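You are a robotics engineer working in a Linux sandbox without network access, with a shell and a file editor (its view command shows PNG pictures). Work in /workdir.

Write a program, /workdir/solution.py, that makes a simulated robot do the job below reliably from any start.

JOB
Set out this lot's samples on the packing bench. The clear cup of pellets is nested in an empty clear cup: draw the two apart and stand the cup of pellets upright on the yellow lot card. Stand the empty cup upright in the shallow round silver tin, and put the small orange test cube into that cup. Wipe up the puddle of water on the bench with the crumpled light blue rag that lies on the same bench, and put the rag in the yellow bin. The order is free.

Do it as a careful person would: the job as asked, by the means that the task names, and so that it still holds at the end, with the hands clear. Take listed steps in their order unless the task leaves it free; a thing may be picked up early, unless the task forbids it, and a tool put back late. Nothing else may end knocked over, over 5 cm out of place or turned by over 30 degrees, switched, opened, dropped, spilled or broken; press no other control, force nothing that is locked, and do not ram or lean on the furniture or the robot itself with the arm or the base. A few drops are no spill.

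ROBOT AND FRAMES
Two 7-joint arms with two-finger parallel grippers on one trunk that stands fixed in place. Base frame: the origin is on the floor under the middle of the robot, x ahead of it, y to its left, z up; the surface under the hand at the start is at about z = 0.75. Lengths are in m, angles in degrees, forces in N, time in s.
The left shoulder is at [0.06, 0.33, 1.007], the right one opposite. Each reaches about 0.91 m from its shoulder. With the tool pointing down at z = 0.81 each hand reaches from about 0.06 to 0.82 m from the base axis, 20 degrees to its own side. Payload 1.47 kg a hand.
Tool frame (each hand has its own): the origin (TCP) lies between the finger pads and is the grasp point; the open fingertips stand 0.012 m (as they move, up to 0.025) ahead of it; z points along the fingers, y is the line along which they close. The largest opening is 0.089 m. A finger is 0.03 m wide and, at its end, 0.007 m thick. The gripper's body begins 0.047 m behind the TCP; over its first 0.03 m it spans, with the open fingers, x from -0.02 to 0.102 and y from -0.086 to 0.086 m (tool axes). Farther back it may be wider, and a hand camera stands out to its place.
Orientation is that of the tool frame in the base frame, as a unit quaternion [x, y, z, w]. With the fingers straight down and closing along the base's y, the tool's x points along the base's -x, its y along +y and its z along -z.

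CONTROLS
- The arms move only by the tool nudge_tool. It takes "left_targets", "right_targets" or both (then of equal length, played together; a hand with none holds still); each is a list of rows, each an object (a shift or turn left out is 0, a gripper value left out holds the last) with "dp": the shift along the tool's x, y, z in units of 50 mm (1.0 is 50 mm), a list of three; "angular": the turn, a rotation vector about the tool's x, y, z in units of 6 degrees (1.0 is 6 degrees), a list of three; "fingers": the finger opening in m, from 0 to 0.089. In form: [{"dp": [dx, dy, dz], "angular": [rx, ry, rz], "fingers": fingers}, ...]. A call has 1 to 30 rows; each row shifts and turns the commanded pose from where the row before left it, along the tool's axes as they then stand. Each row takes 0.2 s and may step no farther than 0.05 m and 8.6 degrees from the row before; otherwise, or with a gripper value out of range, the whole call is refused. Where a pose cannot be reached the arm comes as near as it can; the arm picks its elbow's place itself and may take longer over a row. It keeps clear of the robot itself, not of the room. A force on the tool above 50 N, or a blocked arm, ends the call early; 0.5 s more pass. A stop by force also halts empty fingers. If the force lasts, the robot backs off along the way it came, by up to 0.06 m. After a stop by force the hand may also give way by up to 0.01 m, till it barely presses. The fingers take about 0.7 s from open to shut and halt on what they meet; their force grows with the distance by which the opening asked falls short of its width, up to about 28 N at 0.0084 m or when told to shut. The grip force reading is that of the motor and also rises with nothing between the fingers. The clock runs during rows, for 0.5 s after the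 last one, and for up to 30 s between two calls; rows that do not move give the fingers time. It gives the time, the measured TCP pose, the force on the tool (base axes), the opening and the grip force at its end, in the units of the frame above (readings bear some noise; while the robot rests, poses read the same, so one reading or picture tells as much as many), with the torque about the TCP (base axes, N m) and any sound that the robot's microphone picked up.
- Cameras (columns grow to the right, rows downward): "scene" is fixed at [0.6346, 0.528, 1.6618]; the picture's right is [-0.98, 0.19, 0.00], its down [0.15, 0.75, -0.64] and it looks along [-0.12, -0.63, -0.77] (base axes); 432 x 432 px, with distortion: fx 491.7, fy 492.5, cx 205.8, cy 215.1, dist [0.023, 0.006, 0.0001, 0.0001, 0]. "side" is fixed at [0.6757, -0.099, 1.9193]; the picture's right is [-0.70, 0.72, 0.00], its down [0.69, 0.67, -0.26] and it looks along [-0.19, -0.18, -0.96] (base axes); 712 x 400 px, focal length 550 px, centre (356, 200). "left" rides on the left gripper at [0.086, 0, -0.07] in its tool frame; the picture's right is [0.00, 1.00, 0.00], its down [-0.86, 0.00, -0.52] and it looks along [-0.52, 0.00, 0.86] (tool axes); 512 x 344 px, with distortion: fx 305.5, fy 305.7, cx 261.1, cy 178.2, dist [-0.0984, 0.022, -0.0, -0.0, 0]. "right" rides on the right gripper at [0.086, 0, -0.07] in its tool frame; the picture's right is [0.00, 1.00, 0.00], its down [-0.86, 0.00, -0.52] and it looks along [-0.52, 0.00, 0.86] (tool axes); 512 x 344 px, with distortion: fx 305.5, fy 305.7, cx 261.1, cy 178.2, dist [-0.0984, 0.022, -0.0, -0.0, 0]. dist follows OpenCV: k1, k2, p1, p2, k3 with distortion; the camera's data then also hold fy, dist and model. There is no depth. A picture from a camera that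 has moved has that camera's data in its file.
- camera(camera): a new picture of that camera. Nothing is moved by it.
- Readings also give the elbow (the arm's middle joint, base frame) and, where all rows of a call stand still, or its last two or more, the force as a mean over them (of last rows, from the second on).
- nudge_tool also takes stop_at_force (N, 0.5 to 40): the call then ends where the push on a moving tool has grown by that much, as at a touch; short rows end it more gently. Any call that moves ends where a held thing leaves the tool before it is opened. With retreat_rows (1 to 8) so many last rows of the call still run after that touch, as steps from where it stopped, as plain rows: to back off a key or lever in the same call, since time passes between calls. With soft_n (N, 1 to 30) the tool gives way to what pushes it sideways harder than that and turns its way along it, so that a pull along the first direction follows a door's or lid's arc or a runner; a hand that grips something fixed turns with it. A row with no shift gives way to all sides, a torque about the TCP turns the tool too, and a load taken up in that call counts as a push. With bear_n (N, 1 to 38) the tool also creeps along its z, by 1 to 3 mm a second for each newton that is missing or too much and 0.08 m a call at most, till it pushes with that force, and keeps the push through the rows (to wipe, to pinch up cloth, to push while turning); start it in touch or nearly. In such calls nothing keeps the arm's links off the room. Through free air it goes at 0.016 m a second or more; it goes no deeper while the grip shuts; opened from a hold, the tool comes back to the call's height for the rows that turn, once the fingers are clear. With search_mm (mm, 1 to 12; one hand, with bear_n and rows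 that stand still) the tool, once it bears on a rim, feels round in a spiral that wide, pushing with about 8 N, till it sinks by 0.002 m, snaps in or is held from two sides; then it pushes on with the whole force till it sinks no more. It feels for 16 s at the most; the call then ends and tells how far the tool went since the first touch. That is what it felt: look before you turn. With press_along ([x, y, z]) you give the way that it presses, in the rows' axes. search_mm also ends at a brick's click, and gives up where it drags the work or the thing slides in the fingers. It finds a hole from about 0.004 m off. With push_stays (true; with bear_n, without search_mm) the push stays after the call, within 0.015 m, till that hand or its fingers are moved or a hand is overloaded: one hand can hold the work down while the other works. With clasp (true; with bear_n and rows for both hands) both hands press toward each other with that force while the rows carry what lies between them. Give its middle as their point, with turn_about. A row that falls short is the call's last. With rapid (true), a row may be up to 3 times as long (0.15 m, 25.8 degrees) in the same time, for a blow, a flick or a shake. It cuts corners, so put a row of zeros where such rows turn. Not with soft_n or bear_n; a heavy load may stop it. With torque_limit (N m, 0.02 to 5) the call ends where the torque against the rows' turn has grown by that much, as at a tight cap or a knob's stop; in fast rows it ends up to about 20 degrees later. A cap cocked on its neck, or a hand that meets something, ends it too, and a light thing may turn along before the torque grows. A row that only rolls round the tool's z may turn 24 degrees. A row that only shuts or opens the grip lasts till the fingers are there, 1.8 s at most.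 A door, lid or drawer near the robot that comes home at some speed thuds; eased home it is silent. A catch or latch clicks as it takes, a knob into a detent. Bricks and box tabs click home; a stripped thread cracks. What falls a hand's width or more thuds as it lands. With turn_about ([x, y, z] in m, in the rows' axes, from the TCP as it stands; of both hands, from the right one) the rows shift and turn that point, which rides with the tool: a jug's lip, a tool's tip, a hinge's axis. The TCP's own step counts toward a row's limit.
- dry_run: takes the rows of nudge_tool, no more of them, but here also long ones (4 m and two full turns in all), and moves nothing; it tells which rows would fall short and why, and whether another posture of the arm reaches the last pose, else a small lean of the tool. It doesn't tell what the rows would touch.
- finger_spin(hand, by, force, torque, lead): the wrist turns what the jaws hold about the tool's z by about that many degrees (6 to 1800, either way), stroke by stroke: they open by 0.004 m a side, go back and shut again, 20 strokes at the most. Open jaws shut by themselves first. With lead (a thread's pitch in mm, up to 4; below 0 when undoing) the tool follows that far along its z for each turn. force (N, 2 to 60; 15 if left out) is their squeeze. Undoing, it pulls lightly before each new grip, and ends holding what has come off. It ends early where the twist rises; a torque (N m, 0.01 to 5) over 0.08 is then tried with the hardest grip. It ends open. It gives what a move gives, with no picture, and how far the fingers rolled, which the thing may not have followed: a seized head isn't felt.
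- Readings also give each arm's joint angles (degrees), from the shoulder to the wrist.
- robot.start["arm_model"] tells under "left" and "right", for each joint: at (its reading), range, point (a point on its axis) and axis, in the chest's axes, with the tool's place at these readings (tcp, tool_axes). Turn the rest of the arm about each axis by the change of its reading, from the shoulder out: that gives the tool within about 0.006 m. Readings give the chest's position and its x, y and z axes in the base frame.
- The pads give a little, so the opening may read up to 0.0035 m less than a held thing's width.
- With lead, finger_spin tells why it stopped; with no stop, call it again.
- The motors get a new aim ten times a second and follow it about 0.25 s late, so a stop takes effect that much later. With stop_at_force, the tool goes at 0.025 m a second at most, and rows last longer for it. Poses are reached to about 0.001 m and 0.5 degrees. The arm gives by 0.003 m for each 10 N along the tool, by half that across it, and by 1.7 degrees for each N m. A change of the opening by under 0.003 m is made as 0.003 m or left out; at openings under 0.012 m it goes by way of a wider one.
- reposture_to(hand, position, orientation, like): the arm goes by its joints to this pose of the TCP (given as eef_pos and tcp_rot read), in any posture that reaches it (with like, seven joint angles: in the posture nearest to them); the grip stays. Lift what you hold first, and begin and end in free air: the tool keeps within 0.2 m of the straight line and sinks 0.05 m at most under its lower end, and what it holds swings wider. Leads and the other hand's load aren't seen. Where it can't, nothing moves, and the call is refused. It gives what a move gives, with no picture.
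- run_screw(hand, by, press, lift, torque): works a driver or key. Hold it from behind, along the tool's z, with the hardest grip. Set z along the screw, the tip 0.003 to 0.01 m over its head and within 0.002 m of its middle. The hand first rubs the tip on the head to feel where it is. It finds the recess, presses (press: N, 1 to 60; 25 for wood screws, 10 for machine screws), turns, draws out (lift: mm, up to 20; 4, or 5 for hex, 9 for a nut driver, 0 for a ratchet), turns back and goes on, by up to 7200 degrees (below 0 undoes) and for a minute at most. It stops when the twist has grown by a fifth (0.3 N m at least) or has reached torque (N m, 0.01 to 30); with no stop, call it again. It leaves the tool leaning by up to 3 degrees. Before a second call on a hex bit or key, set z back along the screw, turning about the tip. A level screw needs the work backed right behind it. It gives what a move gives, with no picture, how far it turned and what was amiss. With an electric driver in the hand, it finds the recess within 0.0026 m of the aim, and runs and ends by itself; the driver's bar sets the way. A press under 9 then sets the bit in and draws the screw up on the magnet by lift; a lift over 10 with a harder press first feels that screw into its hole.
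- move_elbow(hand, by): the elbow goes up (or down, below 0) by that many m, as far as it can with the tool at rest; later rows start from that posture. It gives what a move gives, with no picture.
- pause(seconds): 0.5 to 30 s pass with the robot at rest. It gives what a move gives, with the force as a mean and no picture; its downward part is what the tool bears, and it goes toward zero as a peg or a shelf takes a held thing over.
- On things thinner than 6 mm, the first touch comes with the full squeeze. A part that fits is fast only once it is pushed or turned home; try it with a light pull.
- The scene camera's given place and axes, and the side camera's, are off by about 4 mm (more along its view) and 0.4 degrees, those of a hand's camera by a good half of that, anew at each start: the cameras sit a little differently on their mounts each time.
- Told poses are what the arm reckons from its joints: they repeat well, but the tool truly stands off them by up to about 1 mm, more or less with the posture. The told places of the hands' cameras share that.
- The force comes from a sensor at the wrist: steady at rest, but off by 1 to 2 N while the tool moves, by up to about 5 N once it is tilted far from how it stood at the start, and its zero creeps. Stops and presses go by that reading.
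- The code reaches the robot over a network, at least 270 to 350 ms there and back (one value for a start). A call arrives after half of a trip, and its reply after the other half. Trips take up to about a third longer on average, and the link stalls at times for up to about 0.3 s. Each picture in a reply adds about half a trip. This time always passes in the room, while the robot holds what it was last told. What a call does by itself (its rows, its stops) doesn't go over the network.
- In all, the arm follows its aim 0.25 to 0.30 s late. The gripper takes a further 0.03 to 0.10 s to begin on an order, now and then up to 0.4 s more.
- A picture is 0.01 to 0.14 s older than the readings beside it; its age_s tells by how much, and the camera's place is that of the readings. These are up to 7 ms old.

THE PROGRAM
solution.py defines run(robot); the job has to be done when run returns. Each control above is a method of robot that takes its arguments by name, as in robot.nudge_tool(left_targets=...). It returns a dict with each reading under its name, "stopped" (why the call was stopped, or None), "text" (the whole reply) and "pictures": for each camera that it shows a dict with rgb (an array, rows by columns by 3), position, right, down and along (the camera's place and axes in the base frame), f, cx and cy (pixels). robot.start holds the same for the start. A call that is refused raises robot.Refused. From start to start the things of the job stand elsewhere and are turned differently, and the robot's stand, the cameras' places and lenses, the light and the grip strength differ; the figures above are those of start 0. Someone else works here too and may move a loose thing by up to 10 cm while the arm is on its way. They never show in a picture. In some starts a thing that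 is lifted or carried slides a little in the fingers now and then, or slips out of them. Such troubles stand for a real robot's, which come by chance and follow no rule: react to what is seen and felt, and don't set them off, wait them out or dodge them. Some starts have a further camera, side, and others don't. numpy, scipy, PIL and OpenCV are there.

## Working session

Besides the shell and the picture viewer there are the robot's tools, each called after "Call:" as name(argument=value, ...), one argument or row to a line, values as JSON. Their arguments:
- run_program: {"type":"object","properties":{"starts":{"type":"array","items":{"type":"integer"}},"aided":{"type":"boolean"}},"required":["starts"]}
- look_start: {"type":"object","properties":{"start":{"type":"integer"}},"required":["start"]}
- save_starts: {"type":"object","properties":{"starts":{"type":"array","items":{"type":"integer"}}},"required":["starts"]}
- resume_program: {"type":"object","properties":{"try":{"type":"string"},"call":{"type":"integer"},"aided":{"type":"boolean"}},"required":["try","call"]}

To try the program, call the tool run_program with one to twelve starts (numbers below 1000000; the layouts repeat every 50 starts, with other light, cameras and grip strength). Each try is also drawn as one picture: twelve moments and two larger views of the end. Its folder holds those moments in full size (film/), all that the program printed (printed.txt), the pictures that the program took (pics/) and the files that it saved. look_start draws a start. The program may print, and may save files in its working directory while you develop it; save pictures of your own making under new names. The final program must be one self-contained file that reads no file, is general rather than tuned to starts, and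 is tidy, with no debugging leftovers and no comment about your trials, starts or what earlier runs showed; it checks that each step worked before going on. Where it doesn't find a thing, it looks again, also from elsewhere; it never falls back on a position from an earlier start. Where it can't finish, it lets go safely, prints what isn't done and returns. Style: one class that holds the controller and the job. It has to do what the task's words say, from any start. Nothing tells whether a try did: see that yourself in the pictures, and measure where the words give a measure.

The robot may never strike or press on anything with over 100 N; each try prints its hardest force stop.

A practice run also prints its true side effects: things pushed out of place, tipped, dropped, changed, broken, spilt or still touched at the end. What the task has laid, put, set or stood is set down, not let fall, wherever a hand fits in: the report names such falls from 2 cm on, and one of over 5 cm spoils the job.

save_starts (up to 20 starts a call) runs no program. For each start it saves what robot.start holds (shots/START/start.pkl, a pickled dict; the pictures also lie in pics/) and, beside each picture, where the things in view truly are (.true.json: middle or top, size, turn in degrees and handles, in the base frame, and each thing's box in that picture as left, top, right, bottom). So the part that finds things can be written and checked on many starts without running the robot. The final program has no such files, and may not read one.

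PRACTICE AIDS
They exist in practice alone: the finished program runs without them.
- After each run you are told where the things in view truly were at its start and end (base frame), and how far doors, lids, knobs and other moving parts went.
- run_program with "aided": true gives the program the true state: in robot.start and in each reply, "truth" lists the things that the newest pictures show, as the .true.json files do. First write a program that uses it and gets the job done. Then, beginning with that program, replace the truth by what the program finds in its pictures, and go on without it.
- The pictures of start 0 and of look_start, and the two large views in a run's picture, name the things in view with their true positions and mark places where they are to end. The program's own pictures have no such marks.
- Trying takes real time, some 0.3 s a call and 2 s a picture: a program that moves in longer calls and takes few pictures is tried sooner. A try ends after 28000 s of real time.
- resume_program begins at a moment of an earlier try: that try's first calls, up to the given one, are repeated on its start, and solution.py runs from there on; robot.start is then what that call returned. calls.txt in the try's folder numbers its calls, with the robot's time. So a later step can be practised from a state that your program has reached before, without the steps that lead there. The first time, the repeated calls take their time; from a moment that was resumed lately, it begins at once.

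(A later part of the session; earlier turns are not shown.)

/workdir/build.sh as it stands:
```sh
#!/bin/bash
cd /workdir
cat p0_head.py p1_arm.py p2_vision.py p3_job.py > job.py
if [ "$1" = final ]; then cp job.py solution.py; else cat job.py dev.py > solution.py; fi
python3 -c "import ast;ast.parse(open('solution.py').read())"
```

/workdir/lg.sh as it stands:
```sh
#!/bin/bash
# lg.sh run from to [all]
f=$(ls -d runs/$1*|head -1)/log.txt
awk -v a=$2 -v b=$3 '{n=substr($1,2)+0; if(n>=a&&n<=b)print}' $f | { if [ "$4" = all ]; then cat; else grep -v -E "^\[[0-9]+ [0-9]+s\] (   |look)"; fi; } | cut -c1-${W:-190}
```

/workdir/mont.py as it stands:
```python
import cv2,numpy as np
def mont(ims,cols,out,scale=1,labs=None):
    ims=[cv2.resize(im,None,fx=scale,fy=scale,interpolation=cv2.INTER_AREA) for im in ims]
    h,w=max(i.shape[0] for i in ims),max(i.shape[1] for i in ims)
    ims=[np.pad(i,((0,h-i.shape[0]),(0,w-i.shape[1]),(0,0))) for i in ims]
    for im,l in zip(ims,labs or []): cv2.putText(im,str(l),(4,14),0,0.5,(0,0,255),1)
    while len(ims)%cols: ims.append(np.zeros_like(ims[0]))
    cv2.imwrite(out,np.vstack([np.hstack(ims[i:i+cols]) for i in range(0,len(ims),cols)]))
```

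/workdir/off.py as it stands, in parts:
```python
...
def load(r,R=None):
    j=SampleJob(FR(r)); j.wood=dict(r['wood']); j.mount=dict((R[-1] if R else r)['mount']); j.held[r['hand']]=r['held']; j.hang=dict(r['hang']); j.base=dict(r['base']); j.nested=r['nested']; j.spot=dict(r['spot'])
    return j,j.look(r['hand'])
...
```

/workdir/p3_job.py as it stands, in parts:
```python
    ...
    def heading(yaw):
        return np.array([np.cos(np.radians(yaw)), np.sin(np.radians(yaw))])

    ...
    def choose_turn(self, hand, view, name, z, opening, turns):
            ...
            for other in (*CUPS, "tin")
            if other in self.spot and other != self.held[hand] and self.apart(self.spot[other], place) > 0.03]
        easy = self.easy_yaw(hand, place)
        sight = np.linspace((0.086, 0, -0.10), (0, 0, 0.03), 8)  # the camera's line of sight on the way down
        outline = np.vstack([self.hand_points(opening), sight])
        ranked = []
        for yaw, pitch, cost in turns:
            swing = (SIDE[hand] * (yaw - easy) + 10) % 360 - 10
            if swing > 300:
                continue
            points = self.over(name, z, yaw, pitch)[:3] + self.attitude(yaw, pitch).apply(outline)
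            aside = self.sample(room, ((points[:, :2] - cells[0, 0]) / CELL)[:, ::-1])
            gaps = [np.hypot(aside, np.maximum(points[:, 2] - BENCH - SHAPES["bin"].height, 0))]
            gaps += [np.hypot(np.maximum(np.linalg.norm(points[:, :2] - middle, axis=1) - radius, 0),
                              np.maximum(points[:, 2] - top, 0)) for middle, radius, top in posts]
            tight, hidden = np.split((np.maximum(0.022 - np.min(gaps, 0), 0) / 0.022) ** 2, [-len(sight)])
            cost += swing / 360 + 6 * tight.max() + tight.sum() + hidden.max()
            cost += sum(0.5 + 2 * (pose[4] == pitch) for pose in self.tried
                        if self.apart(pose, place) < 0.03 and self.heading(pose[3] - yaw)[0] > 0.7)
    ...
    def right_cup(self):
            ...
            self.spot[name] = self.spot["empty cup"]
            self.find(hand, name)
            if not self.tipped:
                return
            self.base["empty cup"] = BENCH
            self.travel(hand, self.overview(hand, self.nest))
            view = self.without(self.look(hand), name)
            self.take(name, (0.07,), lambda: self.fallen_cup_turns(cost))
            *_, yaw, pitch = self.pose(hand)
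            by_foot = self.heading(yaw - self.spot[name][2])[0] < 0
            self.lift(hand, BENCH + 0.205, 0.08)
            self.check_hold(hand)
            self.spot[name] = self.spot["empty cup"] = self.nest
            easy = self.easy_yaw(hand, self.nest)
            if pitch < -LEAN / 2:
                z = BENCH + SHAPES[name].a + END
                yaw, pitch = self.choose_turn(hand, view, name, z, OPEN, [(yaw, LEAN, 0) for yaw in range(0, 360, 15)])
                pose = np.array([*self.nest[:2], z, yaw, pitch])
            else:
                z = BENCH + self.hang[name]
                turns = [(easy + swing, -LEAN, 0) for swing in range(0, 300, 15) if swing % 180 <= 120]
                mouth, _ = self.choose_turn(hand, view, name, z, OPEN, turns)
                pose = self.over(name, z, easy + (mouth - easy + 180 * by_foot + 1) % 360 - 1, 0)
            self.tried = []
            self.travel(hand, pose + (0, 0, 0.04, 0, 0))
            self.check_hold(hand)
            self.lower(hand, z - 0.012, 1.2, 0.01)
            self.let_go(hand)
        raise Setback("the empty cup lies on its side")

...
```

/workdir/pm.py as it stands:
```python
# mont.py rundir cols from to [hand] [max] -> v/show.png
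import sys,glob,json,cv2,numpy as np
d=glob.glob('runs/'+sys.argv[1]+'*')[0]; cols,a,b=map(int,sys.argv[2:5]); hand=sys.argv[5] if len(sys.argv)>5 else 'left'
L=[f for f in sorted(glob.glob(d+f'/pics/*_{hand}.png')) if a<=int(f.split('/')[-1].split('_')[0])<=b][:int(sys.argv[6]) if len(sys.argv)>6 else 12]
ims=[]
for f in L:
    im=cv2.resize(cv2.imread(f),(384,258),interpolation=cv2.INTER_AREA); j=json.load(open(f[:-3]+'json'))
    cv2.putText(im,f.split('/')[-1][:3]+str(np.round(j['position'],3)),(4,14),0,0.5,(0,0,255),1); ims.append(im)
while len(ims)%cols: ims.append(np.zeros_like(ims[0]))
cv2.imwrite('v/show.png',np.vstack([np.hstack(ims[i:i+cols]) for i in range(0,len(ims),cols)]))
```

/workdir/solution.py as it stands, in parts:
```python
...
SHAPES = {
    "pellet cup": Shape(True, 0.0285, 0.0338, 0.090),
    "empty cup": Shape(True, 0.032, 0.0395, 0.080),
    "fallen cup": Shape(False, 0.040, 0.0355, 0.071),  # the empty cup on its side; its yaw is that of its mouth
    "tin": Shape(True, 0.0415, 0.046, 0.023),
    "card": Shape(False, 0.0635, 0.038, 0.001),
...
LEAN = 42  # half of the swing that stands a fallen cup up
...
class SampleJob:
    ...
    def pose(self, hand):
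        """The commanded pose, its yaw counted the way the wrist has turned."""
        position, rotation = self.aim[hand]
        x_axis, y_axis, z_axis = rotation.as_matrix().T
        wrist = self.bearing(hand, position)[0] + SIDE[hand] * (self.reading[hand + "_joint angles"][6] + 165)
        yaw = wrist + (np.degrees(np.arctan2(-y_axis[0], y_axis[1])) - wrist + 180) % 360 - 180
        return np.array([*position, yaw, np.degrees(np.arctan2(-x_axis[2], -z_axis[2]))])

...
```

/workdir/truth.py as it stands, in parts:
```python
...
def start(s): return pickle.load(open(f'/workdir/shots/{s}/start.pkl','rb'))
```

View /workdir/runs/028_start5/film.png

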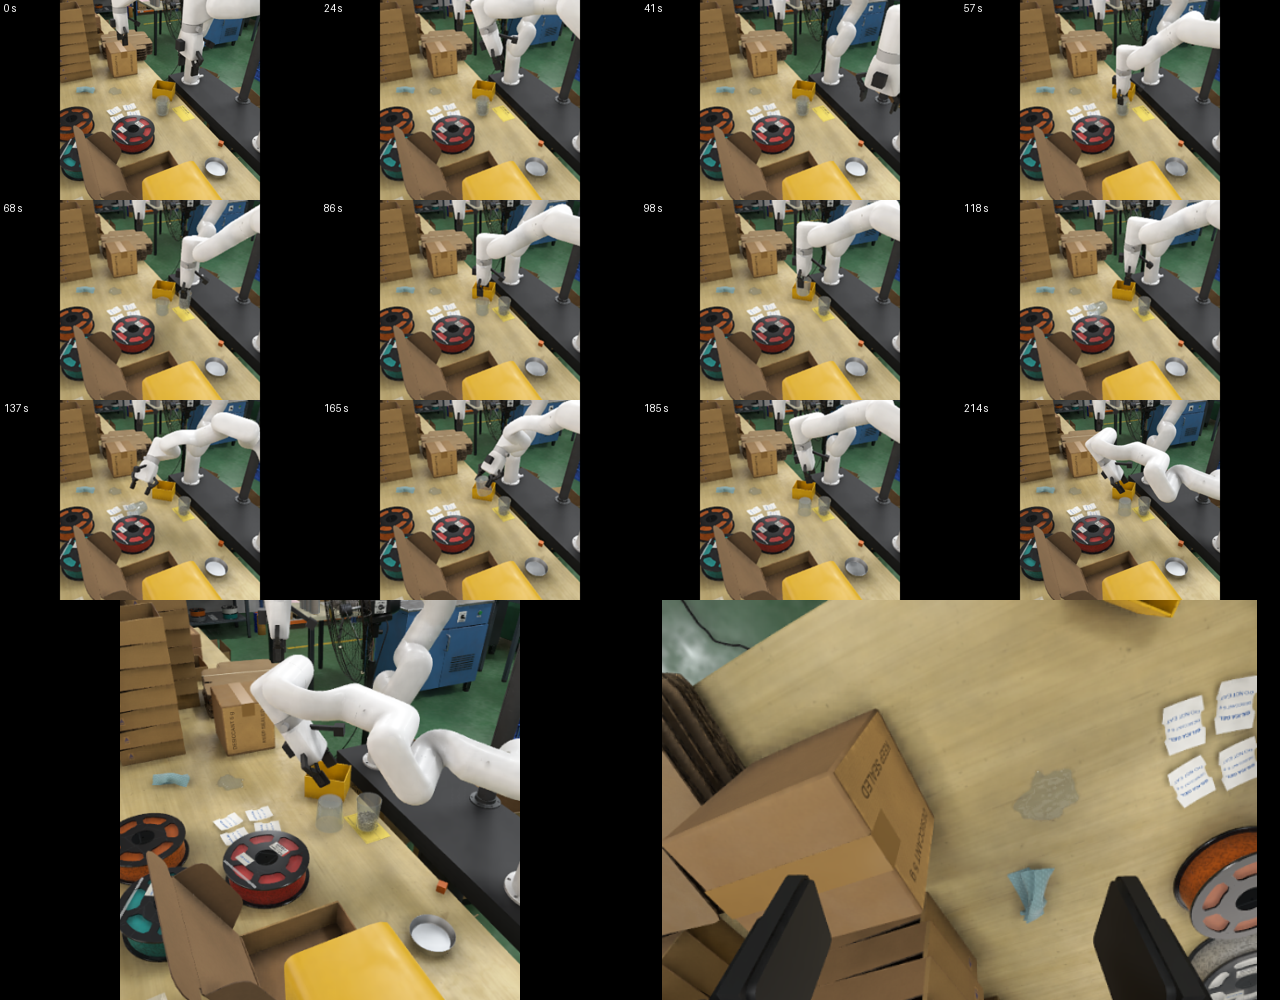

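```bash
cd /workdir && ./lg.sh 028_start5 50 200 all | cut -c1-170 | head -100; python3 pm.py 028_start5 3 52 100 left 9
```

```text
[50 98s]    left 13  [0.3989, -0.0799, 0.9554] F [0.0, -0.2, -0.3] w 0.0768 g 13.5 q7 -172.8 ez 1.28  
[51 102s]    left 15  [0.399, -0.0793, 0.9419] F [1.4, -0.9, -0.5] w 0.0768 g 13.0 q7 -75.8 ez 1.29  
[51 102s] INJECT
[52 103s]    left 2  [0.3986, -0.0798, 0.9422] F [1.2, -0.9, 0.0] w 0.0888 g 0.1 q7 -75.8 ez 1.29  {'heard': 'thud'}
[53 104s]    left 2  [0.3986, -0.0798, 0.9422] F [1.1, -0.8, 0.0] w 0.07 g 0.1 q7 -75.8 ez 1.29  
[53 104s] SETBACK ('injected slip',)
[55 108s]    left 2  [0.3986, -0.0798, 0.9422] F [1.2, -1.0, -0.2] w 0.0888 g 0.1 q7 -75.8 ez 1.29  
[56 112s]    left 15  [0.3734, -0.0614, 0.9807] F [-0.7, 0.3, 0.0] w 0.0888 g 0.0 q7 -165.7 ez 1.27  
[57 112s] look left find
[57 112s] see fallen cup in 57 NO  [0 0] cpu 0.0
[57 112s] see fallen cup in 57 [ 5.218e-01 -1.388e-01  2.950e+02] err [ -3.2 -17.8] [0.66 0.93] cpu 3.8
[58 118s]    left 4  [0.3863, -0.0585, 0.9802] F [0.1, -0.5, -0.1] w 0.0888 g 0.0 q7 -159.0 ez 1.30  
[59 118s] look left find
[59 118s] see fallen cup in 59 [ 5.320e-01 -1.188e-01  2.076e+02] err [7.  2.2] [0.63 0.98] cpu 0.5
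[60 121s]    left 4  [0.3735, -0.0609, 0.9808] F [-0.4, 0.3, 0.0] w 0.0888 g 0.1 q7 -165.4 ez 1.27  
[61 121s] look left right_cup
[62 123s]    left 4  [0.3992, -0.046, 0.9805] F [-0.1, -0.3, 0.0] w 0.0888 g 0.1 q7 -159.0 ez 1.30  
[63 123s] look left find
[63 123s] see fallen cup in 63 [ 5.325e-01 -1.188e-01  2.088e+02] err [7.5 2.2] [0.63 1.  ] cpu 0.5
[64 123s] turn fallen cup [209. -42.]
[65 131s]    left 26  [0.4551, -0.0889, 0.9402] F [0.4, 0.1, -0.2] w 0.0888 g 0.2 q7 -59.6 ez 1.28  
[66 137s]    left 26  [0.509, -0.1317, 0.9005] F [1.1, -0.6, -0.2] w 0.0888 g 0.0 q7 90.6 ez 1.18  
[67 138s]    left 2  [0.5088, -0.1322, 0.8614] F [1.0, -0.7, 0.2] w 0.0888 g 0.0 q7 92.7 ez 1.17  
[68 138s] look left close_in
[68 138s] see fallen cup in 68 [ 0.5245 -0.1198 25.    ] err [-0.5  1.2] [0.89 1.  ] cpu 1.2
[69 141s]    left 2  [0.5013, -0.1323, 0.8612] F [1.2, -0.6, 0.0] w 0.0888 g 0.0 q7 93.3 ez 1.17  
[70 146s]    left 18 {'stop_at_force': 2.0} [0.5012, -0.1322, 0.7908] F [1.1, -0.6, 0.1] w 0.0888 g 0.0 q7 96.9 ez 1.14  
[71 146s] look left check_place
[71 146s] see fallen cup in 71 [ 0.5252 -0.1185 25.6   ] err [0.2 2.5] [0.64 0.95] cpu 0.7
[72 149s]    left 2  [0.5008, -0.1322, 0.7912] F [0.7, -0.5, 0.9] w 0.0704 g 20.8 q7 96.9 ez 1.14  
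[73 154s]    left 17  [0.5015, -0.132, 0.9553] F [1.0, -0.8, -0.4] w 0.07 g 20.7 q7 88.3 ez 1.20  
[74 154s] turn fallen cup [15. 42.]
[75 160s]    left 23  [0.4508, -0.1065, 0.9544] F [-0.3, -0.3, -0.4] w 0.07 g 20.9 q7 -26.0 ez 1.25  
[76 165s]    left 23  [0.3993, -0.08, 0.955] F [1.3, -0.9, -0.2] w 0.07 g 20.7 q7 -72.1 ez 1.29  
[77 167s]    left 4  [0.3996, -0.08, 0.8569] F [0.9, -1.0, -0.2] w 0.07 g 21.2 q7 -61.8 ez 1.27  
[78 172s]    left 27 {'stop_at_force': 1.2} [0.3986, -0.0799, 0.8259] F [1.0, -0.7, 0.2] w 0.07 g 20.8 q7 -58.0 ez 1.26 stopped in row 19 (left hand): the force on the to
[79 173s]    left 2  [0.3986, -0.0799, 0.8259] F [1.3, -1.0, -0.1] w 0.0888 g 0.2 q7 -58.0 ez 1.26  
[80 175s]    left 6  [0.3983, -0.0804, 0.9104] F [1.3, -1.1, -0.2] w 0.0888 g 0.0 q7 -67.5 ez 1.28  
[81 179s]    left 16  [0.3733, -0.0626, 0.9801] F [-0.9, 0.2, -0.2] w 0.0888 g 0.0 q7 -168.2 ez 1.27  
[82 179s] look left find
[82 179s] see fallen cup in 82 [ 3.818e-01 -7.750e-02  3.213e+02] err [-17.3   1.5] [0.61 0.51] cpu 0.3
[83 182s]    left 1  [0.3734, -0.0625, 0.9802] F [-0.9, 0.3, 0.0] w 0.0888 g 0.0 q7 -168.2 ez 1.27  
[84 182s] look left right_cup
[85 183s]    left 1  [0.3669, -0.0668, 0.9807] F [-0.7, 0.4, 0.0] w 0.0888 g 0.1 q7 -169.1 ez 1.27  
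[86 183s] look left find
[86 183s] see fallen cup in 86 [ 3.802e-01 -7.820e-02  3.250e+02] err [-18.8   0.8] [0.6 0.5] cpu 0.4
[87 183s] turn fallen cup [-35. -42.]
[88 187s]    left 6  [0.3998, -0.0908, 0.9053] F [-1.7, 1.8, 0.2] w 0.0888 g 0.1 q7 -166.6 ez 1.07  
[89 188s]    left 2  [0.3992, -0.0914, 0.8828] F [-1.7, 1.5, 0.0] w 0.0888 g 0.0 q7 -166.1 ez 1.05  
[89 188s] SETBACK ('the left arm does not reach far enough',)
[91 192s]    left 1  [0.3981, -0.0899, 0.8997] F [-1.8, 1.4, -0.2] w 0.0888 g 0.0 q7 -165.5 ez 1.06  
[92 194s]    left 6  [0.3663, -0.0685, 0.9799] F [-1.2, 0.4, -0.3] w 0.0888 g 0.0 q7 -168.7 ez 1.27  
[93 194s] look left find
[93 194s] see fallen cup in 93 [ 3.818e-01 -7.850e-02  3.175e+02] err [-17.3   0.5] [0.61 0.52] cpu 0.4
[94 196s]    left 1  [0.3743, -0.0631, 0.9802] F [-0.9, 0.3, -0.2] w 0.0888 g 0.0 q7 -167.9 ez 1.27  
[95 196s] look left right_cup
[96 198s]    left 1  [0.3663, -0.0664, 0.9795] F [-0.8, 0.1, 0.3] w 0.0888 g 0.0 q7 -168.5 ez 1.27  
[97 198s] look left find
[97 198s] see fallen cup in 97 [ 3.805e-01 -7.780e-02  3.219e+02] err [-18.5   1.3] [0.61 0.49] cpu 0.4
[98 198s] turn fallen cup [-38. -42.]
[99 202s]    left 6  [0.3984, -0.0915, 0.9085] F [-1.6, 1.4, 0.1] w 0.0888 g 0.0 q7 -168.2 ez 1.08  
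[100 204s]    left 2  [0.3984, -0.0913, 0.8836] F [-1.5, 1.4, 0.2] w 0.0888 g 0.2 q7 -167.2 ez 1.06  
[100 204s] SETBACK ('the left arm does not reach far enough',)
[102 207s]    left 1  [0.3973, -0.0896, 0.9] F [-1.5, 1.3, 0.0] w 0.0888 g 0.1 q7 -166.5 ez 1.06  
[103 208s]    left 6  [0.3931, -0.088, 0.9155] F [-1.5, 1.4, -0.1] w 0.0888 g 0.0 q7 -165.0 ez 1.01  
[103 208s] SETBACK ('the left arm does not reach far enough',)
[105 211s]    left 5  [0.394, -0.0883, 0.9175] F [-1.5, 1.1, 0.1] w 0.0888 g 0.1 q7 -165.1 ez 1.01  
[106 213s]    left 18  [0.3946, -0.0863, 0.9199] F [-1.6, 1.2, 0.0] w 0.0888 g 0.2 q7 -164.7 ez 1.01  
[107 214s]    left 18  [0.3962, -0.0848, 0.9219] F [-1.7, 1.0, 0.2] w 0.0888 g 0.0 q7 -165.0 ez 1.01  
```

```bash
cd /workdir && grep -h "turn cube" runs/0{19,20,21}_*/log.txt 2>/dev/null | sed 's/.*turn cube//' | sort | uniq -c | awk '{$1="";print}' | grep -v " 0\.\]" | tr '\n' ' '; echo; for s in 2 9 14 21 27; do echo == $s; ./lg.sh 028_start$s 50 200 | grep -E "fallen|SETB" | cut -c1-120; done; python3 - <<'E'
import pickle
s=pickle.load(open('shots/0/start.pkl','rb')) if __import__('os').path.exists('shots/0/start.pkl') else None
print([ (j['at'],j['range']) for j in s['arm_model']['left']['joints']] if s and 'joints' in s['arm_model']['left'] else s and s['arm_model']['left'])
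E
```

```text
 [ 0. 12.]  [13. 12.]  [168. 22.]  [168. 30.]  [180. 12.]  [183. 12.]  [183. 22.]  [187. 30.]  [246. 22.]  [246. 30.]  [284. 30.]  [71. 12.]  [90. 22.]  [90. 30.] 
== 2
[60 104s] SETBACK ('injected slip',)
[64 113s] see fallen cup in 64 NO  [0 0] cpu 0.0
[64 113s] see fallen cup in 64 [ 0.441   0.1808 95.6   ] err [0.  0.8] [0.83 0.98] cpu 3.4
[66 120s] see fallen cup in 66 [ 0.4408  0.1808 94.4   ] err [-0.2  0.8] [0.93 0.98] cpu 0.4
[70 126s] see fallen cup in 70 [ 0.4405  0.1812 96.2   ] err [-0.5  1.3] [0.92 0.99] cpu 0.4
[71 126s] turn fallen cup [96.  0.]
[74 134s] see fallen cup in 74 [ 0.4413  0.1815 93.1   ] err [0.3 1.5] [0.74 0.74] cpu 1.2
[76 141s] see fallen cup in 76 NO  [0.53 0.99] cpu 0.8
[79 148s] turn fallen cup [ 54. -42.]
[86 167s] see fallen cup in 86 [ 3.50e-01 -2.67e-02  5.37e+01] err [1.  2.3] [0.95 0.96] cpu 0.4
[90 171s] see fallen cup in 90 [ 3.498e-01 -2.700e-02  5.370e+01] err [0.8 2. ] [0.95 0.95] cpu 0.4
[91 171s] turn fallen cup [ 54. -42.]
[94 179s] see fallen cup in 94 [ 3.488e-01 -2.820e-02  5.250e+01] err [-0.2  0.8] [0.84 0.88] cpu 1.1
[97 186s] see fallen cup in 97 [ 3.508e-01 -2.670e-02  5.130e+01] err [1.8 2.3] [0.72 0.65] cpu 0.6
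[100 193s] turn fallen cup [165.  42.]
[108 221s] see fallen cup in 108 [ 0.3457 -0.0267  0.    ] err [-0.3  1.3] [0.59 0.68] cpu 0.4
== 9
[52 90s] SETBACK ('injected slip',)
[56 98s] see fallen cup in 56 [ 0.3317 -0.0548  0.    ] err [-0.3  0.3] [0.52 0.69] cpu 0.3
== 14
[51 90s] SETBACK ('injected slip',)
[56 100s] see fallen cup in 56 NO  [0 0] cpu 0.0
[56 100s] see fallen cup in 56 [ 0.4022  0.0822 77.5   ] err [-0.8 -0.8] [0.89 0.92] cpu 4.4
[58 107s] see fallen cup in 58 [ 0.404   0.0842 79.3   ] err [1.  1.3] [0.9  0.97] cpu 0.4
[62 112s] see fallen cup in 62 [ 0.404   0.0845 77.5   ] err [1.  1.5] [0.9  0.98] cpu 0.4
[63 112s] turn fallen cup [ 78. -42.]
[66 120s] see fallen cup in 66 [ 0.404   0.0842 76.3   ] err [1.  1.3] [0.82 0.82] cpu 1.6
[68 127s] see fallen cup in 68 [ 0.404   0.0842 78.1   ] err [1.  1.3] [0.84 0.87] cpu 1.0
[71 134s] turn fallen cup [15. 42.]
[78 154s] see fallen cup in 78 [ 0.3997 -0.0802  0.    ] err [-1.3 -0.3] [0.54 0.67] cpu 0.3
== 21
[50 90s] SETBACK ('injected slip',)
[54 96s] see fallen cup in 54 NO  [0 0] cpu 0.0
[54 96s] see fallen cup in 54 [ 0.56   -0.1503 10.1   ] err [-14.   -1.3] [0.64 0.92] cpu 4.4
[56 103s] see fallen cup in 56 [ 0.5738 -0.148   4.4   ] err [-0.2  1. ] [0.61 1.  ] cpu 0.5
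[60 108s] see fallen cup in 60 [ 0.5738 -0.1483  3.8   ] err [-0.2  0.7] [0.6 1. ] cpu 0.4
[61 108s] turn fallen cup [184.   0.]
[65 122s] see fallen cup in 65 [ 0.5753 -0.1505  0.7   ] err [ 1.3 -1.5] [0.6  0.93] cpu 1.2
[68 129s] see fallen cup in 68 [ 5.808e-01 -1.478e-01  1.800e+02] err [6.8 1.2] [0.53 0.82] cpu 0.9
[71 136s] turn fallen cup [142. -42.]
[79 160s] see fallen cup in 79 [ 4.000e-01 -1.270e-01  3.181e+02] err [-0.  0.] [0.94 0.91] cpu 0.4
[83 164s] see fallen cup in 83 [ 4.000e-01 -1.270e-01  3.175e+02] err [-0.  0.] [0.94 0.93] cpu 0.3
[84 164s] turn fallen cup [138.   0.]
[88 176s] see fallen cup in 88 [ 4.028e-01 -1.265e-01  3.187e+02] err [2.7 0.5] [0.72 0.87] cpu 1.0
[91 183s] see fallen cup in 91 [ 4.020e-01 -1.268e-01  3.188e+02] err [2.  0.3] [0.69 0.93] cpu 0.9
[94 190s] turn fallen cup [ 52. -42.]
[102 220s] see fallen cup in 102 [ 0.3992 -0.1295 50.6   ] err [0.2 0.5] [0.97 0.99] cpu 0.4
[106 224s] see fallen cup in 106 [ 0.3992 -0.1298 50.7   ] err [0.2 0.3] [0.97 0.99] cpu 0.4
[107 224s] turn fallen cup [ 51. -42.]
[110 232s] see fallen cup in 110 [ 0.3995 -0.1298 52.5   ] err [0.5 0.3] [0.86 0.95] cpu 1.2
[112 238s] see fallen cup in 112 [ 0.4012 -0.1285 51.9   ] err [2.2 1.5] [0.77 0.92] cpu 0.8
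[115 245s] turn fallen cup [30. 42.]
[122 265s] see fallen cup in 122 [ 0.4012 -0.1282  0.    ] err [ 0.2 -0.3] [0.64 0.69] cpu 0.4
== 27
[54 90s] SETBACK ('injected slip',)
[58 98s] see fallen cup in 58 [0.3415 0.0005 0.    ] err [-0.5 -0.5] [0.63 0.74] cpu 0.3
{'at': [28.09, -2.4, 14.97, 90.78, 0.6, 91.52, -137.03], 'range': [[-175.0, 175.0], [-116.0, 118.0], [-175.0, 175.0], [-3.0, 181.0], [-175.0, 175.0], [-95.0, 178.0], [-175.0, 175.0]], 'point': [[0.06, 0.33, 0.0], [0.06, 0.33, 0.0], [0.0492, 0.3358, 0.2927], [0.0875, 0.3, 0.2949], [0.3355, 0.067, 0.3815], [0.3355, 0.067, 0.3815], [0.3911, 0.0151, 0.2846]], 'axis': [[0.0, 0.0, -1.0], [0.4708, 0.8822, 0.0], [0.037, -0.0197, -0.9991], [0.6826, 0.7308, 0.0108], [-0.7303, 0.6826, -0.0269], [0.6828, 0.7306, 0.0004], [-0.0006, 0.0, 1.0]], 'slides': [False, False, False, False, False, False, False], 'tcp': [0.3912, 0.0151, 0.1348], 'tool_axes': [[-1.0, 0.0017, -0.0006], [0.0017, 1.0, 0.0], [0.0006, 0.0, -1.0]]}
```

```bash
cd /workdir && for s in 2 14 21; do echo == $s; ./lg.sh 028_start$s 50 200 all | grep -E "turn fallen|left 2  .* w 0.0[67]" | cut -c1-120; done
```

```text
== 2
[56 91s]    left 2  [0.3992, 0.0159, 0.8249] F [-0.9, 0.1, 2.3] w 0.0768 g 13.5 q7 -169.4 ez 1.28  
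[60 104s]    left 2  [0.3984, 0.0161, 0.9453] F [0.3, -0.2, 0.0] w 0.0695 g 0.1 q7 -34.7 ez 1.27  
[71 126s] turn fallen cup [96.  0.]
[77 144s]    left 2  [0.4383, 0.2082, 0.7928] F [-1.4, 0.2, 2.8] w 0.076 g 21.7 q7 -67.5 ez 1.29  
[79 148s] turn fallen cup [ 54. -42.]
[91 171s] turn fallen cup [ 54. -42.]
[98 189s]    left 2  [0.3653, -0.0062, 0.7921] F [0.5, 1.1, 2.3] w 0.076 g 22.3 q7 -139.5 ez 1.26  
[100 193s] turn fallen cup [165.  42.]
[120 237s]    left 2  [0.3467, -0.0272, 0.8255] F [0.6, -0.4, 2.9] w 0.0771 g 13.0 q7 -169.0 ez 1.28  
== 14
[51 90s]    left 2  [0.3983, -0.0804, 0.9074] F [0.2, 0.0, 0.1] w 0.0703 g 0.0 q7 -39.2 ez 1.22  
[63 112s] turn fallen cup [ 78. -42.]
[69 130s]    left 2  [0.4093, 0.1117, 0.7925] F [-0.2, 1.4, 3.2] w 0.0759 g 28.4 q7 -142.4 ez 1.28  
[71 134s] turn fallen cup [15. 42.]
[89 167s]    left 2  [0.4004, -0.08, 0.8247] F [0.2, -0.1, 2.0] w 0.0759 g 15.1 q7 -171.4 ez 1.26  
== 21
[50 90s]    left 2  [0.4004, -0.1311, 0.9402] F [-0.3, 0.7, 0.8] w 0.07 g 0.0 q7 -100.1 ez 1.28  
[61 108s] turn fallen cup [184.   0.]
[69 132s]    left 2  [0.5486, -0.1526, 0.7919] F [0.0, 0.4, 1.6] w 0.0692 g 16.4 q7 38.3 ez 1.12  
[71 136s] turn fallen cup [142. -42.]
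[84 164s] turn fallen cup [138.   0.]
[92 186s]    left 2  [0.3833, -0.108, 0.7923] F [0.0, 0.2, 0.9] w 0.0687 g 14.9 q7 2.2 ez 1.24  
[94 190s] turn fallen cup [ 52. -42.]
[107 224s] turn fallen cup [ 51. -42.]
[113 241s]    left 2  [0.4168, -0.1078, 0.7921] F [0.9, 2.2, 1.9] w 0.0756 g 26.1 q7 -130.5 ez 1.21  
[115 245s] turn fallen cup [30. 42.]
[132 280s]    left 2  [0.4014, -0.1296, 0.8244] F [0.2, -0.1, 2.8] w 0.0764 g 13.4 q7 -89.6 ez 1.23  
```

```bash
cd /workdir && python3 - <<'E'
s=open('p3_job.py').read()
def rep(a,b):
    global s
    assert s.count(a)==1,a
    s=s.replace(a,b)
rep('''            if swing > 300:
                continue
''','''            if swing > 300 or pitch * self.heading(swing + 15)[0] < -30:  # more than the wrist can turn or bend
                continue
''')
rep('''            by_foot = self.heading(yaw - self.spot[name][2])[0] < 0
''','''            by_foot = self.reading[hand + "_gripper_width"] < 2 * SHAPES[name].b + 0.0017
''')
rep('''            *_, yaw, pitch = self.pose(hand)
            by_foot''','''            pitch = self.pose(hand)[4]
            by_foot''')
rep('''            if pitch < -LEAN / 2:
''','''            if pitch < -LEAN / 2 and not by_foot:
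''')
rep('''                turns = [(easy + swing, -LEAN, 0) for swing in range(0, 300, 15) if swing % 180 <= 120]
''','''                turns = [(easy + half + swing, -LEAN, 0) for half in (0, 180) for swing in range(45, 120, 15)]
''')
rep('''easy + (mouth - easy + 180 * by_foot + 1) % 360 - 1, 0)''','''easy + (mouth - easy + 180 * by_foot) % 360, pitch)''')
open('p3_job.py','w').write(s)
E
sed -n '/def right_cup/,/lies on its side/p' p3_job.py; ./build.sh && cat h_drop.py >> solution.py
```

```text
    def right_cup(self):
        """If the empty cup has fallen over, stand it up on the place where the cups were found.

        A hand that leans over the cup's mouth can swing it upright. Where there
        is no room to lean, the cup is first laid down on that place.
        """
        hand, name = "left", "fallen cup"
        if self.held[hand]:
            self.put_back(hand)
        for cost in (2, 10, 10, 10):
            self.spot[name] = self.spot["empty cup"]
            self.find(hand, name)
            if not self.tipped:
                return
            self.base["empty cup"] = BENCH
            self.travel(hand, self.overview(hand, self.nest))
            view = self.without(self.look(hand), name)
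            self.take(name, (0.07,), lambda: self.fallen_cup_turns(cost))
            pitch = self.pose(hand)[4]
            by_foot = self.reading[hand + "_gripper_width"] < 2 * SHAPES[name].b + 0.0017
            self.lift(hand, BENCH + 0.205, 0.08)
            self.check_hold(hand)
            self.spot[name] = self.spot["empty cup"] = self.nest
            easy = self.easy_yaw(hand, self.nest)
            if pitch < -LEAN / 2 and not by_foot:
                z = BENCH + SHAPES[name].a + END
                yaw, pitch = self.choose_turn(hand, view, name, z, OPEN, [(yaw, LEAN, 0) for yaw in range(0, 360, 15)])
                pose = np.array([*self.nest[:2], z, yaw, pitch])
            else:
                z = BENCH + self.hang[name]
                turns = [(easy + half + swing, -LEAN, 0) for half in (0, 180) for swing in range(45, 120, 15)]
                mouth, _ = self.choose_turn(hand, view, name, z, OPEN, turns)
                pose = self.over(name, z, easy + (mouth - easy + 180 * by_foot) % 360, pitch)
            self.tried = []
            self.travel(hand, pose + (0, 0, 0.04, 0, 0))
            self.check_hold(hand)
            self.lower(hand, z - 0.012, 1.2, 0.01)
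            self.let_go(hand)
        raise Setback("the empty cup lies on its side")
```

Call:
run_program(
  starts=[5,11,18,33,40,46],
  aided=true,
)

```text
start 5: the program ran to its end; ended at 264 s after 129 calls; force stops 0; side effects: none; picture: runs/029_start5/film.png
truly, at the start (base frame, m): sample cup middle [0.4, -0.08, 0.799], turned -90.0 degrees; lot card middle [0.296, -0.029, 0.75], turned 91.0 degrees; weighing cup middle [0.4, -0.08, 0.79], turned -90.0 degrees; empty sample tin middle [0.364, 0.345, 0.761], turned 107.0 degrees; orange test cube middle [0.258, 0.245, 0.76], turned 34.0 degrees; bench rag middle [0.748, -0.479, 0.759], its own corners [[0.711, -0.428, 0.751], [0.692, -0.504, 0.751], [0.793, -0.516, 0.751], [0.804, -0.476, 0.752]], 33% lying open; parts bin middle [0.317, -0.228, 0.787], turned 50.0 degrees; desiccant carton middle [0.45, -0.655, 0.842], turned -93.0 degrees; desiccant sachet middle [0.55, -0.2, 0.753]; desiccant sachet middle [0.64, -0.2, 0.753]; bagged spool middle [0.61, 0.04, 0.781], turned -70.0 degrees; mailer box middle [0.775, -0.701, 1.113], turned -90.0 degrees; desiccant sachet middle [0.55, -0.13, 0.753]; mailer box middle [0.775, -0.697, 1.179], turned -90.0 degrees; mailer box middle [0.775, -0.712, 1.047], turned -90.0 degrees; mailer box middle [0.775, -0.718, 0.981], turned -90.0 degrees
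truly, at the end (base frame, m): sample cup middle [0.296, -0.029, 0.796], turned -90.0 degrees; lot card middle [0.296, -0.029, 0.75], turned 91.0 degrees; weighing cup middle [0.365, 0.344, 0.794], turned 98.0 degrees; empty sample tin middle [0.364, 0.345, 0.761], turned 107.0 degrees; orange test cube middle [0.258, 0.245, 0.76], turned 34.0 degrees; bench rag middle [0.748, -0.479, 0.759], its own corners [[0.711, -0.428, 0.751], [0.692, -0.504, 0.751], [0.793, -0.516, 0.751], [0.804, -0.476, 0.752]], 33% lying open; parts bin middle [0.314, -0.231, 0.787], turned 51.0 degrees; desiccant carton middle [0.45, -0.655, 0.842], turned -93.0 degrees; code scanner scan button middle [0.55, 0.54, 0.829], slid to -0.0 (shut 0.0, open 0.005); mailer box middle [0.625, 0.33, 0.783], turned -90.0 degrees
truly, parts that move: code scanner scan button slides from 0 (shut) to 5 (open) mm: -0 at the start, -0 to -0 on the way, -0 at the end; mailer box lid turns from 0 (shut) to 150 (open) degrees: 115 at the start, 115 to 115 on the way, 115 at the end; code scanner power switch turns from 0 (shut) to 50 (open) degrees: 50 at the start, 50 to 50 on the way, 50 at the end
pellets ok
INJECT [  0.4    -0.08    0.911  59.011 -29.612] 51
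Trying again to cup (injected slip).
RESULT ok

start 11: the program ran to its end; ended at 265 s after 135 calls; force stops 0; side effects: none; picture: runs/029_start11/film.png
truly, at the start (base frame, m): sample cup middle [0.4, -0.08, 0.799], turned -90.0 degrees; lot card middle [0.329, 0.045, 0.75], turned 82.0 degrees; weighing cup middle [0.4, -0.08, 0.79], turned -90.0 degrees; empty sample tin middle [0.345, 0.217, 0.761], turned -180.0 degrees; orange test cube middle [0.419, 0.223, 0.76], turned 122.0 degrees; bench rag middle [0.748, -0.479, 0.759], its own corners [[0.711, -0.428, 0.751], [0.692, -0.504, 0.751], [0.793, -0.516, 0.751], [0.804, -0.476, 0.752]], 33% lying open; parts bin middle [0.298, -0.246, 0.787], turned -138.0 degrees; desiccant carton middle [0.45, -0.655, 0.842], turned -93.0 degrees; desiccant sachet middle [0.55, -0.2, 0.753]; desiccant sachet middle [0.55, -0.13, 0.753]; desiccant sachet middle [0.64, -0.2, 0.753]
truly, at the end (base frame, m): sample cup middle [0.33, 0.043, 0.796], turned -75.0 degrees; lot card middle [0.329, 0.045, 0.75], turned 82.0 degrees; weighing cup middle [0.347, 0.215, 0.794], turned 88.0 degrees; empty sample tin middle [0.345, 0.217, 0.761], turned -180.0 degrees; orange test cube middle [0.419, 0.223, 0.76], turned 122.0 degrees; bench rag middle [0.748, -0.479, 0.759], its own corners [[0.711, -0.428, 0.751], [0.692, -0.504, 0.751], [0.793, -0.516, 0.751], [0.804, -0.476, 0.752]], 33% lying open; parts bin middle [0.298, -0.246, 0.787], turned -138.0 degrees; desiccant carton middle [0.45, -0.655, 0.842], turned -93.0 degrees; code scanner scan button middle [0.55, 0.54, 0.829], slid to -0.0 (shut 0.0, open 0.005); mailer box middle [0.625, 0.33, 0.783], turned -90.0 degrees
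truly, parts that move: code scanner scan button slides from 0 (shut) to 5 (open) mm: -0 at the start, -0 to -0 on the way, -0 at the end; mailer box lid turns from 0 (shut) to 150 (open) degrees: 115 at the start, 115 to 115 on the way, 115 at the end
pellets ok
INJECT [ 3.98000e-01 -8.00000e-02  9.31000e-01  1.12052e+02 -3.49990e+01] 52
Trying again to cup (injected slip).
RESULT ok

start 18: the program ran to its end; ended at 398 s after 167 calls; force stops 0; side effects: spare cup tipped; picture: runs/029_start18/film.png
truly, at the start (base frame, m): sample cup middle [0.4, -0.08, 0.799], turned -90.0 degrees; lot card middle [0.412, 0.054, 0.75], turned -102.0 degrees; weighing cup middle [0.4, -0.08, 0.79], turned -90.0 degrees; empty sample tin middle [0.447, 0.4, 0.761], turned -66.0 degrees; orange test cube middle [0.334, 0.145, 0.76], turned -159.0 degrees; bench rag middle [0.748, -0.479, 0.759], its own corners [[0.711, -0.428, 0.751], [0.692, -0.504, 0.751], [0.793, -0.516, 0.751], [0.804, -0.476, 0.752]], 33% lying open; parts bin middle [0.34, -0.233, 0.787], turned -16.0 degrees; desiccant sachet middle [0.55, -0.2, 0.753]; desiccant sachet middle [0.55, -0.13, 0.753]; desiccant sachet middle [0.64, -0.2, 0.753]; bagged spool middle [0.61, 0.04, 0.781], turned -70.0 degrees; desiccant sachet middle [0.64, -0.13, 0.753]
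truly, at the end (base frame, m): sample cup middle [0.412, 0.061, 0.796], turned -75.0 degrees; lot card middle [0.412, 0.054, 0.75], turned -102.0 degrees; weighing cup middle [0.285, -0.073, 0.037], turned 133.0 degrees; empty sample tin middle [0.447, 0.4, 0.761], turned -66.0 degrees; orange test cube middle [0.334, 0.145, 0.76], turned -159.0 degrees; bench rag middle [0.748, -0.479, 0.759], its own corners [[0.711, -0.428, 0.751], [0.692, -0.504, 0.751], [0.793, -0.516, 0.751], [0.804, -0.476, 0.752]], 33% lying open; parts bin middle [0.34, -0.233, 0.787], turned -16.0 degrees; desiccant carton middle [0.45, -0.655, 0.842], turned -93.0 degrees; code scanner scan button middle [0.55, 0.54, 0.829], slid to -0.0 (shut 0.0, open 0.005); mailer box middle [0.625, 0.33, 0.783], turned -90.0 degrees
truly, parts that move: code scanner scan button slides from 0 (shut) to 5 (open) mm: -0 at the start, -0 to -0 on the way, -0 at the end; mailer box lid turns from 0 (shut) to 150 (open) degrees: 115 at the start, 115 to 115 on the way, 115 at the end; mailer box tuck flap turns from 90 (shut) to 0 (open) degrees: -0 at the start, -0 to -0 on the way, -0 at the end
pellets ok
INJECT [ 3.9900e-01 -8.0000e-02  9.0800e-01  8.0972e+01  2.8378e+01] 49
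Trying again to cup (injected slip).
Trying again to cup (the empty cup cannot be made out from close by).
Trying again to cup (the empty cup cannot be made out from close by).
Trying again to cup (the empty cup cannot be made out from close by).
RESULT the empty cup cannot be made out from close by

start 33: the program ran to its end; ended at 267 s after 141 calls; force stops 0; side effects: none; picture: runs/029_start33/film.png
truly, at the start (base frame, m): sample cup middle [0.4, -0.08, 0.799], turned -90.0 degrees; lot card middle [0.392, 0.18, 0.75], turned 22.0 degrees; weighing cup middle [0.4, -0.08, 0.79], turned -90.0 degrees; empty sample tin middle [0.432, 0.387, 0.761], turned 39.0 degrees; orange test cube middle [0.276, 0.1, 0.76], turned -154.0 degrees; bench rag middle [0.748, -0.479, 0.759], its own corners [[0.711, -0.428, 0.751], [0.692, -0.504, 0.751], [0.793, -0.516, 0.751], [0.804, -0.476, 0.752]], 33% lying open; parts bin middle [0.362, -0.234, 0.787], turned -84.0 degrees; desiccant sachet middle [0.55, -0.2, 0.753]; desiccant sachet middle [0.55, -0.13, 0.753]; desiccant sachet middle [0.64, -0.2, 0.753]
truly, at the end (base frame, m): sample cup middle [0.392, 0.18, 0.796], turned -60.0 degrees; lot card middle [0.392, 0.18, 0.75], turned 22.0 degrees; weighing cup middle [0.433, 0.386, 0.794], turned -128.0 degrees; empty sample tin middle [0.432, 0.387, 0.761], turned 39.0 degrees; orange test cube middle [0.276, 0.1, 0.76], turned -154.0 degrees; bench rag middle [0.748, -0.479, 0.759], its own corners [[0.711, -0.428, 0.751], [0.692, -0.504, 0.751], [0.793, -0.516, 0.751], [0.804, -0.476, 0.752]], 33% lying open; parts bin middle [0.362, -0.234, 0.787], turned -84.0 degrees; desiccant carton middle [0.45, -0.655, 0.842],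 turned -93.0 degrees; code scanner scan button middle [0.55, 0.54, 0.829], slid to -0.0 (shut 0.0, open 0.005); mailer box middle [0.625, 0.33, 0.783], turned -90.0 degrees
truly, parts that move: mailer box lid turns from 0 (shut) to 150 (open) degrees: 115 at the start, 115 to 115 on the way, 115 at the end; mailer box tuck flap turns from 90 (shut) to 0 (open) degrees: -0 at the start, -0 to -0 on the way, -0 at the end; code scanner scan button slides from 0 (shut) to 5 (open) mm: -0 at the start, -0 to -0 on the way, -0 at the end; code scanner power switch turns from 0 (shut) to 50 (open) degrees: 50 at the start, 50 to 50 on the way, 50 at the end
pellets ok
INJECT [ 0.346 -0.096  0.942  6.746 36.828] 59
Trying again to cup (injected slip).
RESULT ok

start 40: the program ran to its end; ended at 340 s after 162 calls; force stops 0; side effects: none; picture: runs/029_start40/film.png
truly, at the start (base frame, m): sample cup middle [0.35, -0.03, 0.799], turned -90.0 degrees; lot card middle [0.347, 0.217, 0.75], turned -58.0 degrees; weighing cup middle [0.35, -0.03, 0.79], turned -90.0 degrees; empty sample tin middle [0.27, 0.398, 0.761], turned -173.0 degrees; orange test cube middle [0.241, 0.133, 0.76], turned 56.0 degrees; bench rag middle [0.698, -0.429, 0.759], its own corners [[0.661, -0.378, 0.751], [0.642, -0.454, 0.751], [0.744, -0.466, 0.751], [0.754, -0.426, 0.752]], 33% lying open; parts bin middle [0.27, -0.159, 0.787], turned -55.0 degrees; bagged spool middle [0.56, 0.09, 0.781], turned -70.0 degrees; desiccant sachet middle [0.5, -0.15, 0.753]; desiccant sachet middle [0.5, -0.08, 0.753]; desiccant sachet middle [0.59, -0.15, 0.753]; desiccant sachet middle [0.59, -0.08, 0.753]; desiccant carton middle [0.4, -0.605, 0.842], turned -93.0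 degrees
truly, at the end (base frame, m): sample cup middle [0.347, 0.216, 0.796], turned -64.0 degrees; lot card middle [0.347, 0.217, 0.75], turned -58.0 degrees; weighing cup middle [0.27, 0.398, 0.794], turned -60.0 degrees; empty sample tin middle [0.27, 0.398, 0.761], turned -173.0 degrees; orange test cube middle [0.241, 0.133, 0.76], turned 56.0 degrees; bench rag middle [0.698, -0.429, 0.759], its own corners [[0.661, -0.378, 0.751], [0.642, -0.454, 0.751], [0.744, -0.466, 0.751], [0.754, -0.426, 0.752]], 33% lying open; parts bin middle [0.27, -0.159, 0.787], turned -55.0 degrees; desiccant carton middle [0.4, -0.605, 0.842], turned -93.0 degrees; mailer box middle [0.575, 0.38, 0.783], turned -90.0 degrees; mailer box middle [0.725, -0.651, 1.113], turned -90.0 degrees; mailer box middle [0.725, -0.647, 1.179], turned -90.0 degrees; mailer box lid middle [0.723, 0.38, 0.918], turned to 115.0 degrees (shut 0.0, open 150.0); mailer box middle [0.725, -0.662, 1.047], turned -90.0 degrees; mailer box tuck flap middle [0.785, 0.38, 1.037], turned to -0.0 degrees (shut 90.0, open 0.0); mailer box middle [0.725, -0.668, 0.981], turned -90.0 degrees
truly, parts that move: mailer box lid turns from 0 (shut) to 150 (open) degrees: 115 at the start, 115 to 115 on the way, 115 at the end; mailer box tuck flap turns from 90 (shut) to 0 (open) degrees: -0 at the start, -0 to -0 on the way, -0 at the end; code scanner scan button slides from 0 (shut) to 5 (open) mm: -0 at the start, -0 to -0 on the way, -0 at the end
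pellets ok
INJECT [ 3.4800e-01 -2.9000e-02  9.1600e-01  9.2734e+01  2.8951e+01] 50
Trying again to cup (injected slip).
RESULT ok

start 46: the program ran to its end; ended at 200 s after 115 calls; force stops 0; side effects: none; picture: runs/029_start46/film.png
truly, at the start (base frame, m): sample cup middle [0.35, -0.03, 0.799], turned -90.0 degrees; lot card middle [0.345, 0.187, 0.75], turned 130.0 degrees; weighing cup middle [0.35, -0.03, 0.79], turned -90.0 degrees; empty sample tin middle [0.308, 0.363, 0.761], turned -22.0 degrees; orange test cube middle [0.247, 0.08, 0.76], turned -80.0 degrees; bench rag middle [0.698, -0.429, 0.759], its own corners [[0.661, -0.378, 0.751], [0.642, -0.454, 0.751], [0.744, -0.466, 0.751], [0.754, -0.426, 0.752]], 33% lying open; parts bin middle [0.275, -0.186, 0.787], turned -177.0 degrees; desiccant sachet middle [0.5, -0.15, 0.753]; bagged spool middle [0.56, 0.09, 0.781], turned -70.0 degrees; desiccant sachet middle [0.5, -0.08, 0.753]; desiccant sachet middle [0.59, -0.15, 0.753]; desiccant carton middle [0.4, -0.605, 0.842], turned -93.0 degrees; desiccant sachet middle [0.59, -0.08, 0.753]; mailer box middle [0.575, 0.38, 0.783], turned -90.0 degrees
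truly, at the end (base frame, m): sample cup middle [0.346, 0.187, 0.796], turned -61.0 degrees; lot card middle [0.345, 0.187, 0.75], turned 130.0 degrees; weighing cup middle [0.308, 0.363, 0.794], turned 169.0 degrees; empty sample tin middle [0.308, 0.363, 0.761], turned -22.0 degrees; orange test cube middle [0.247, 0.08, 0.76], turned -80.0 degrees; bench rag middle [0.698, -0.429, 0.759], its own corners [[0.661, -0.378, 0.751], [0.642, -0.454, 0.751], [0.744, -0.466, 0.751], [0.754, -0.426, 0.752]], 33% lying open; parts bin middle [0.275, -0.186, 0.787], turned -177.0 degrees; desiccant carton middle [0.4, -0.605, 0.842], turned -93.0 degrees; mailer box middle [0.575, 0.38, 0.783], turned -90.0 degrees; mailer box middle [0.725, -0.651, 1.113], turned -90.0 degrees; mailer box middle [0.725, -0.647, 1.179], turned -90.0 degrees; mailer box lid middle [0.723, 0.38, 0.918], turned to 115.0 degrees (shut 0.0, open 150.0); mailer box middle [0.725, -0.662, 1.047], turned -90.0 degrees; mailer box middle [0.725, -0.668, 0.981], turned -90.0 degrees
truly, parts that move: mailer box lid turns from 0 (shut) to 150 (open) degrees: 115 at the start, 115 to 115 on the way, 115 at the end; code scanner scan button slides from 0 (shut) to 5 (open) mm: -0 at the start, -0 to -0 on the way, -0 at the end
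pellets ok
INJECT [ 3.4900e-01 -2.8000e-02  9.2200e-01 -4.2070e+00 -3.1907e+01] 48
Trying again to cup (injected slip).
RESULT ok
```

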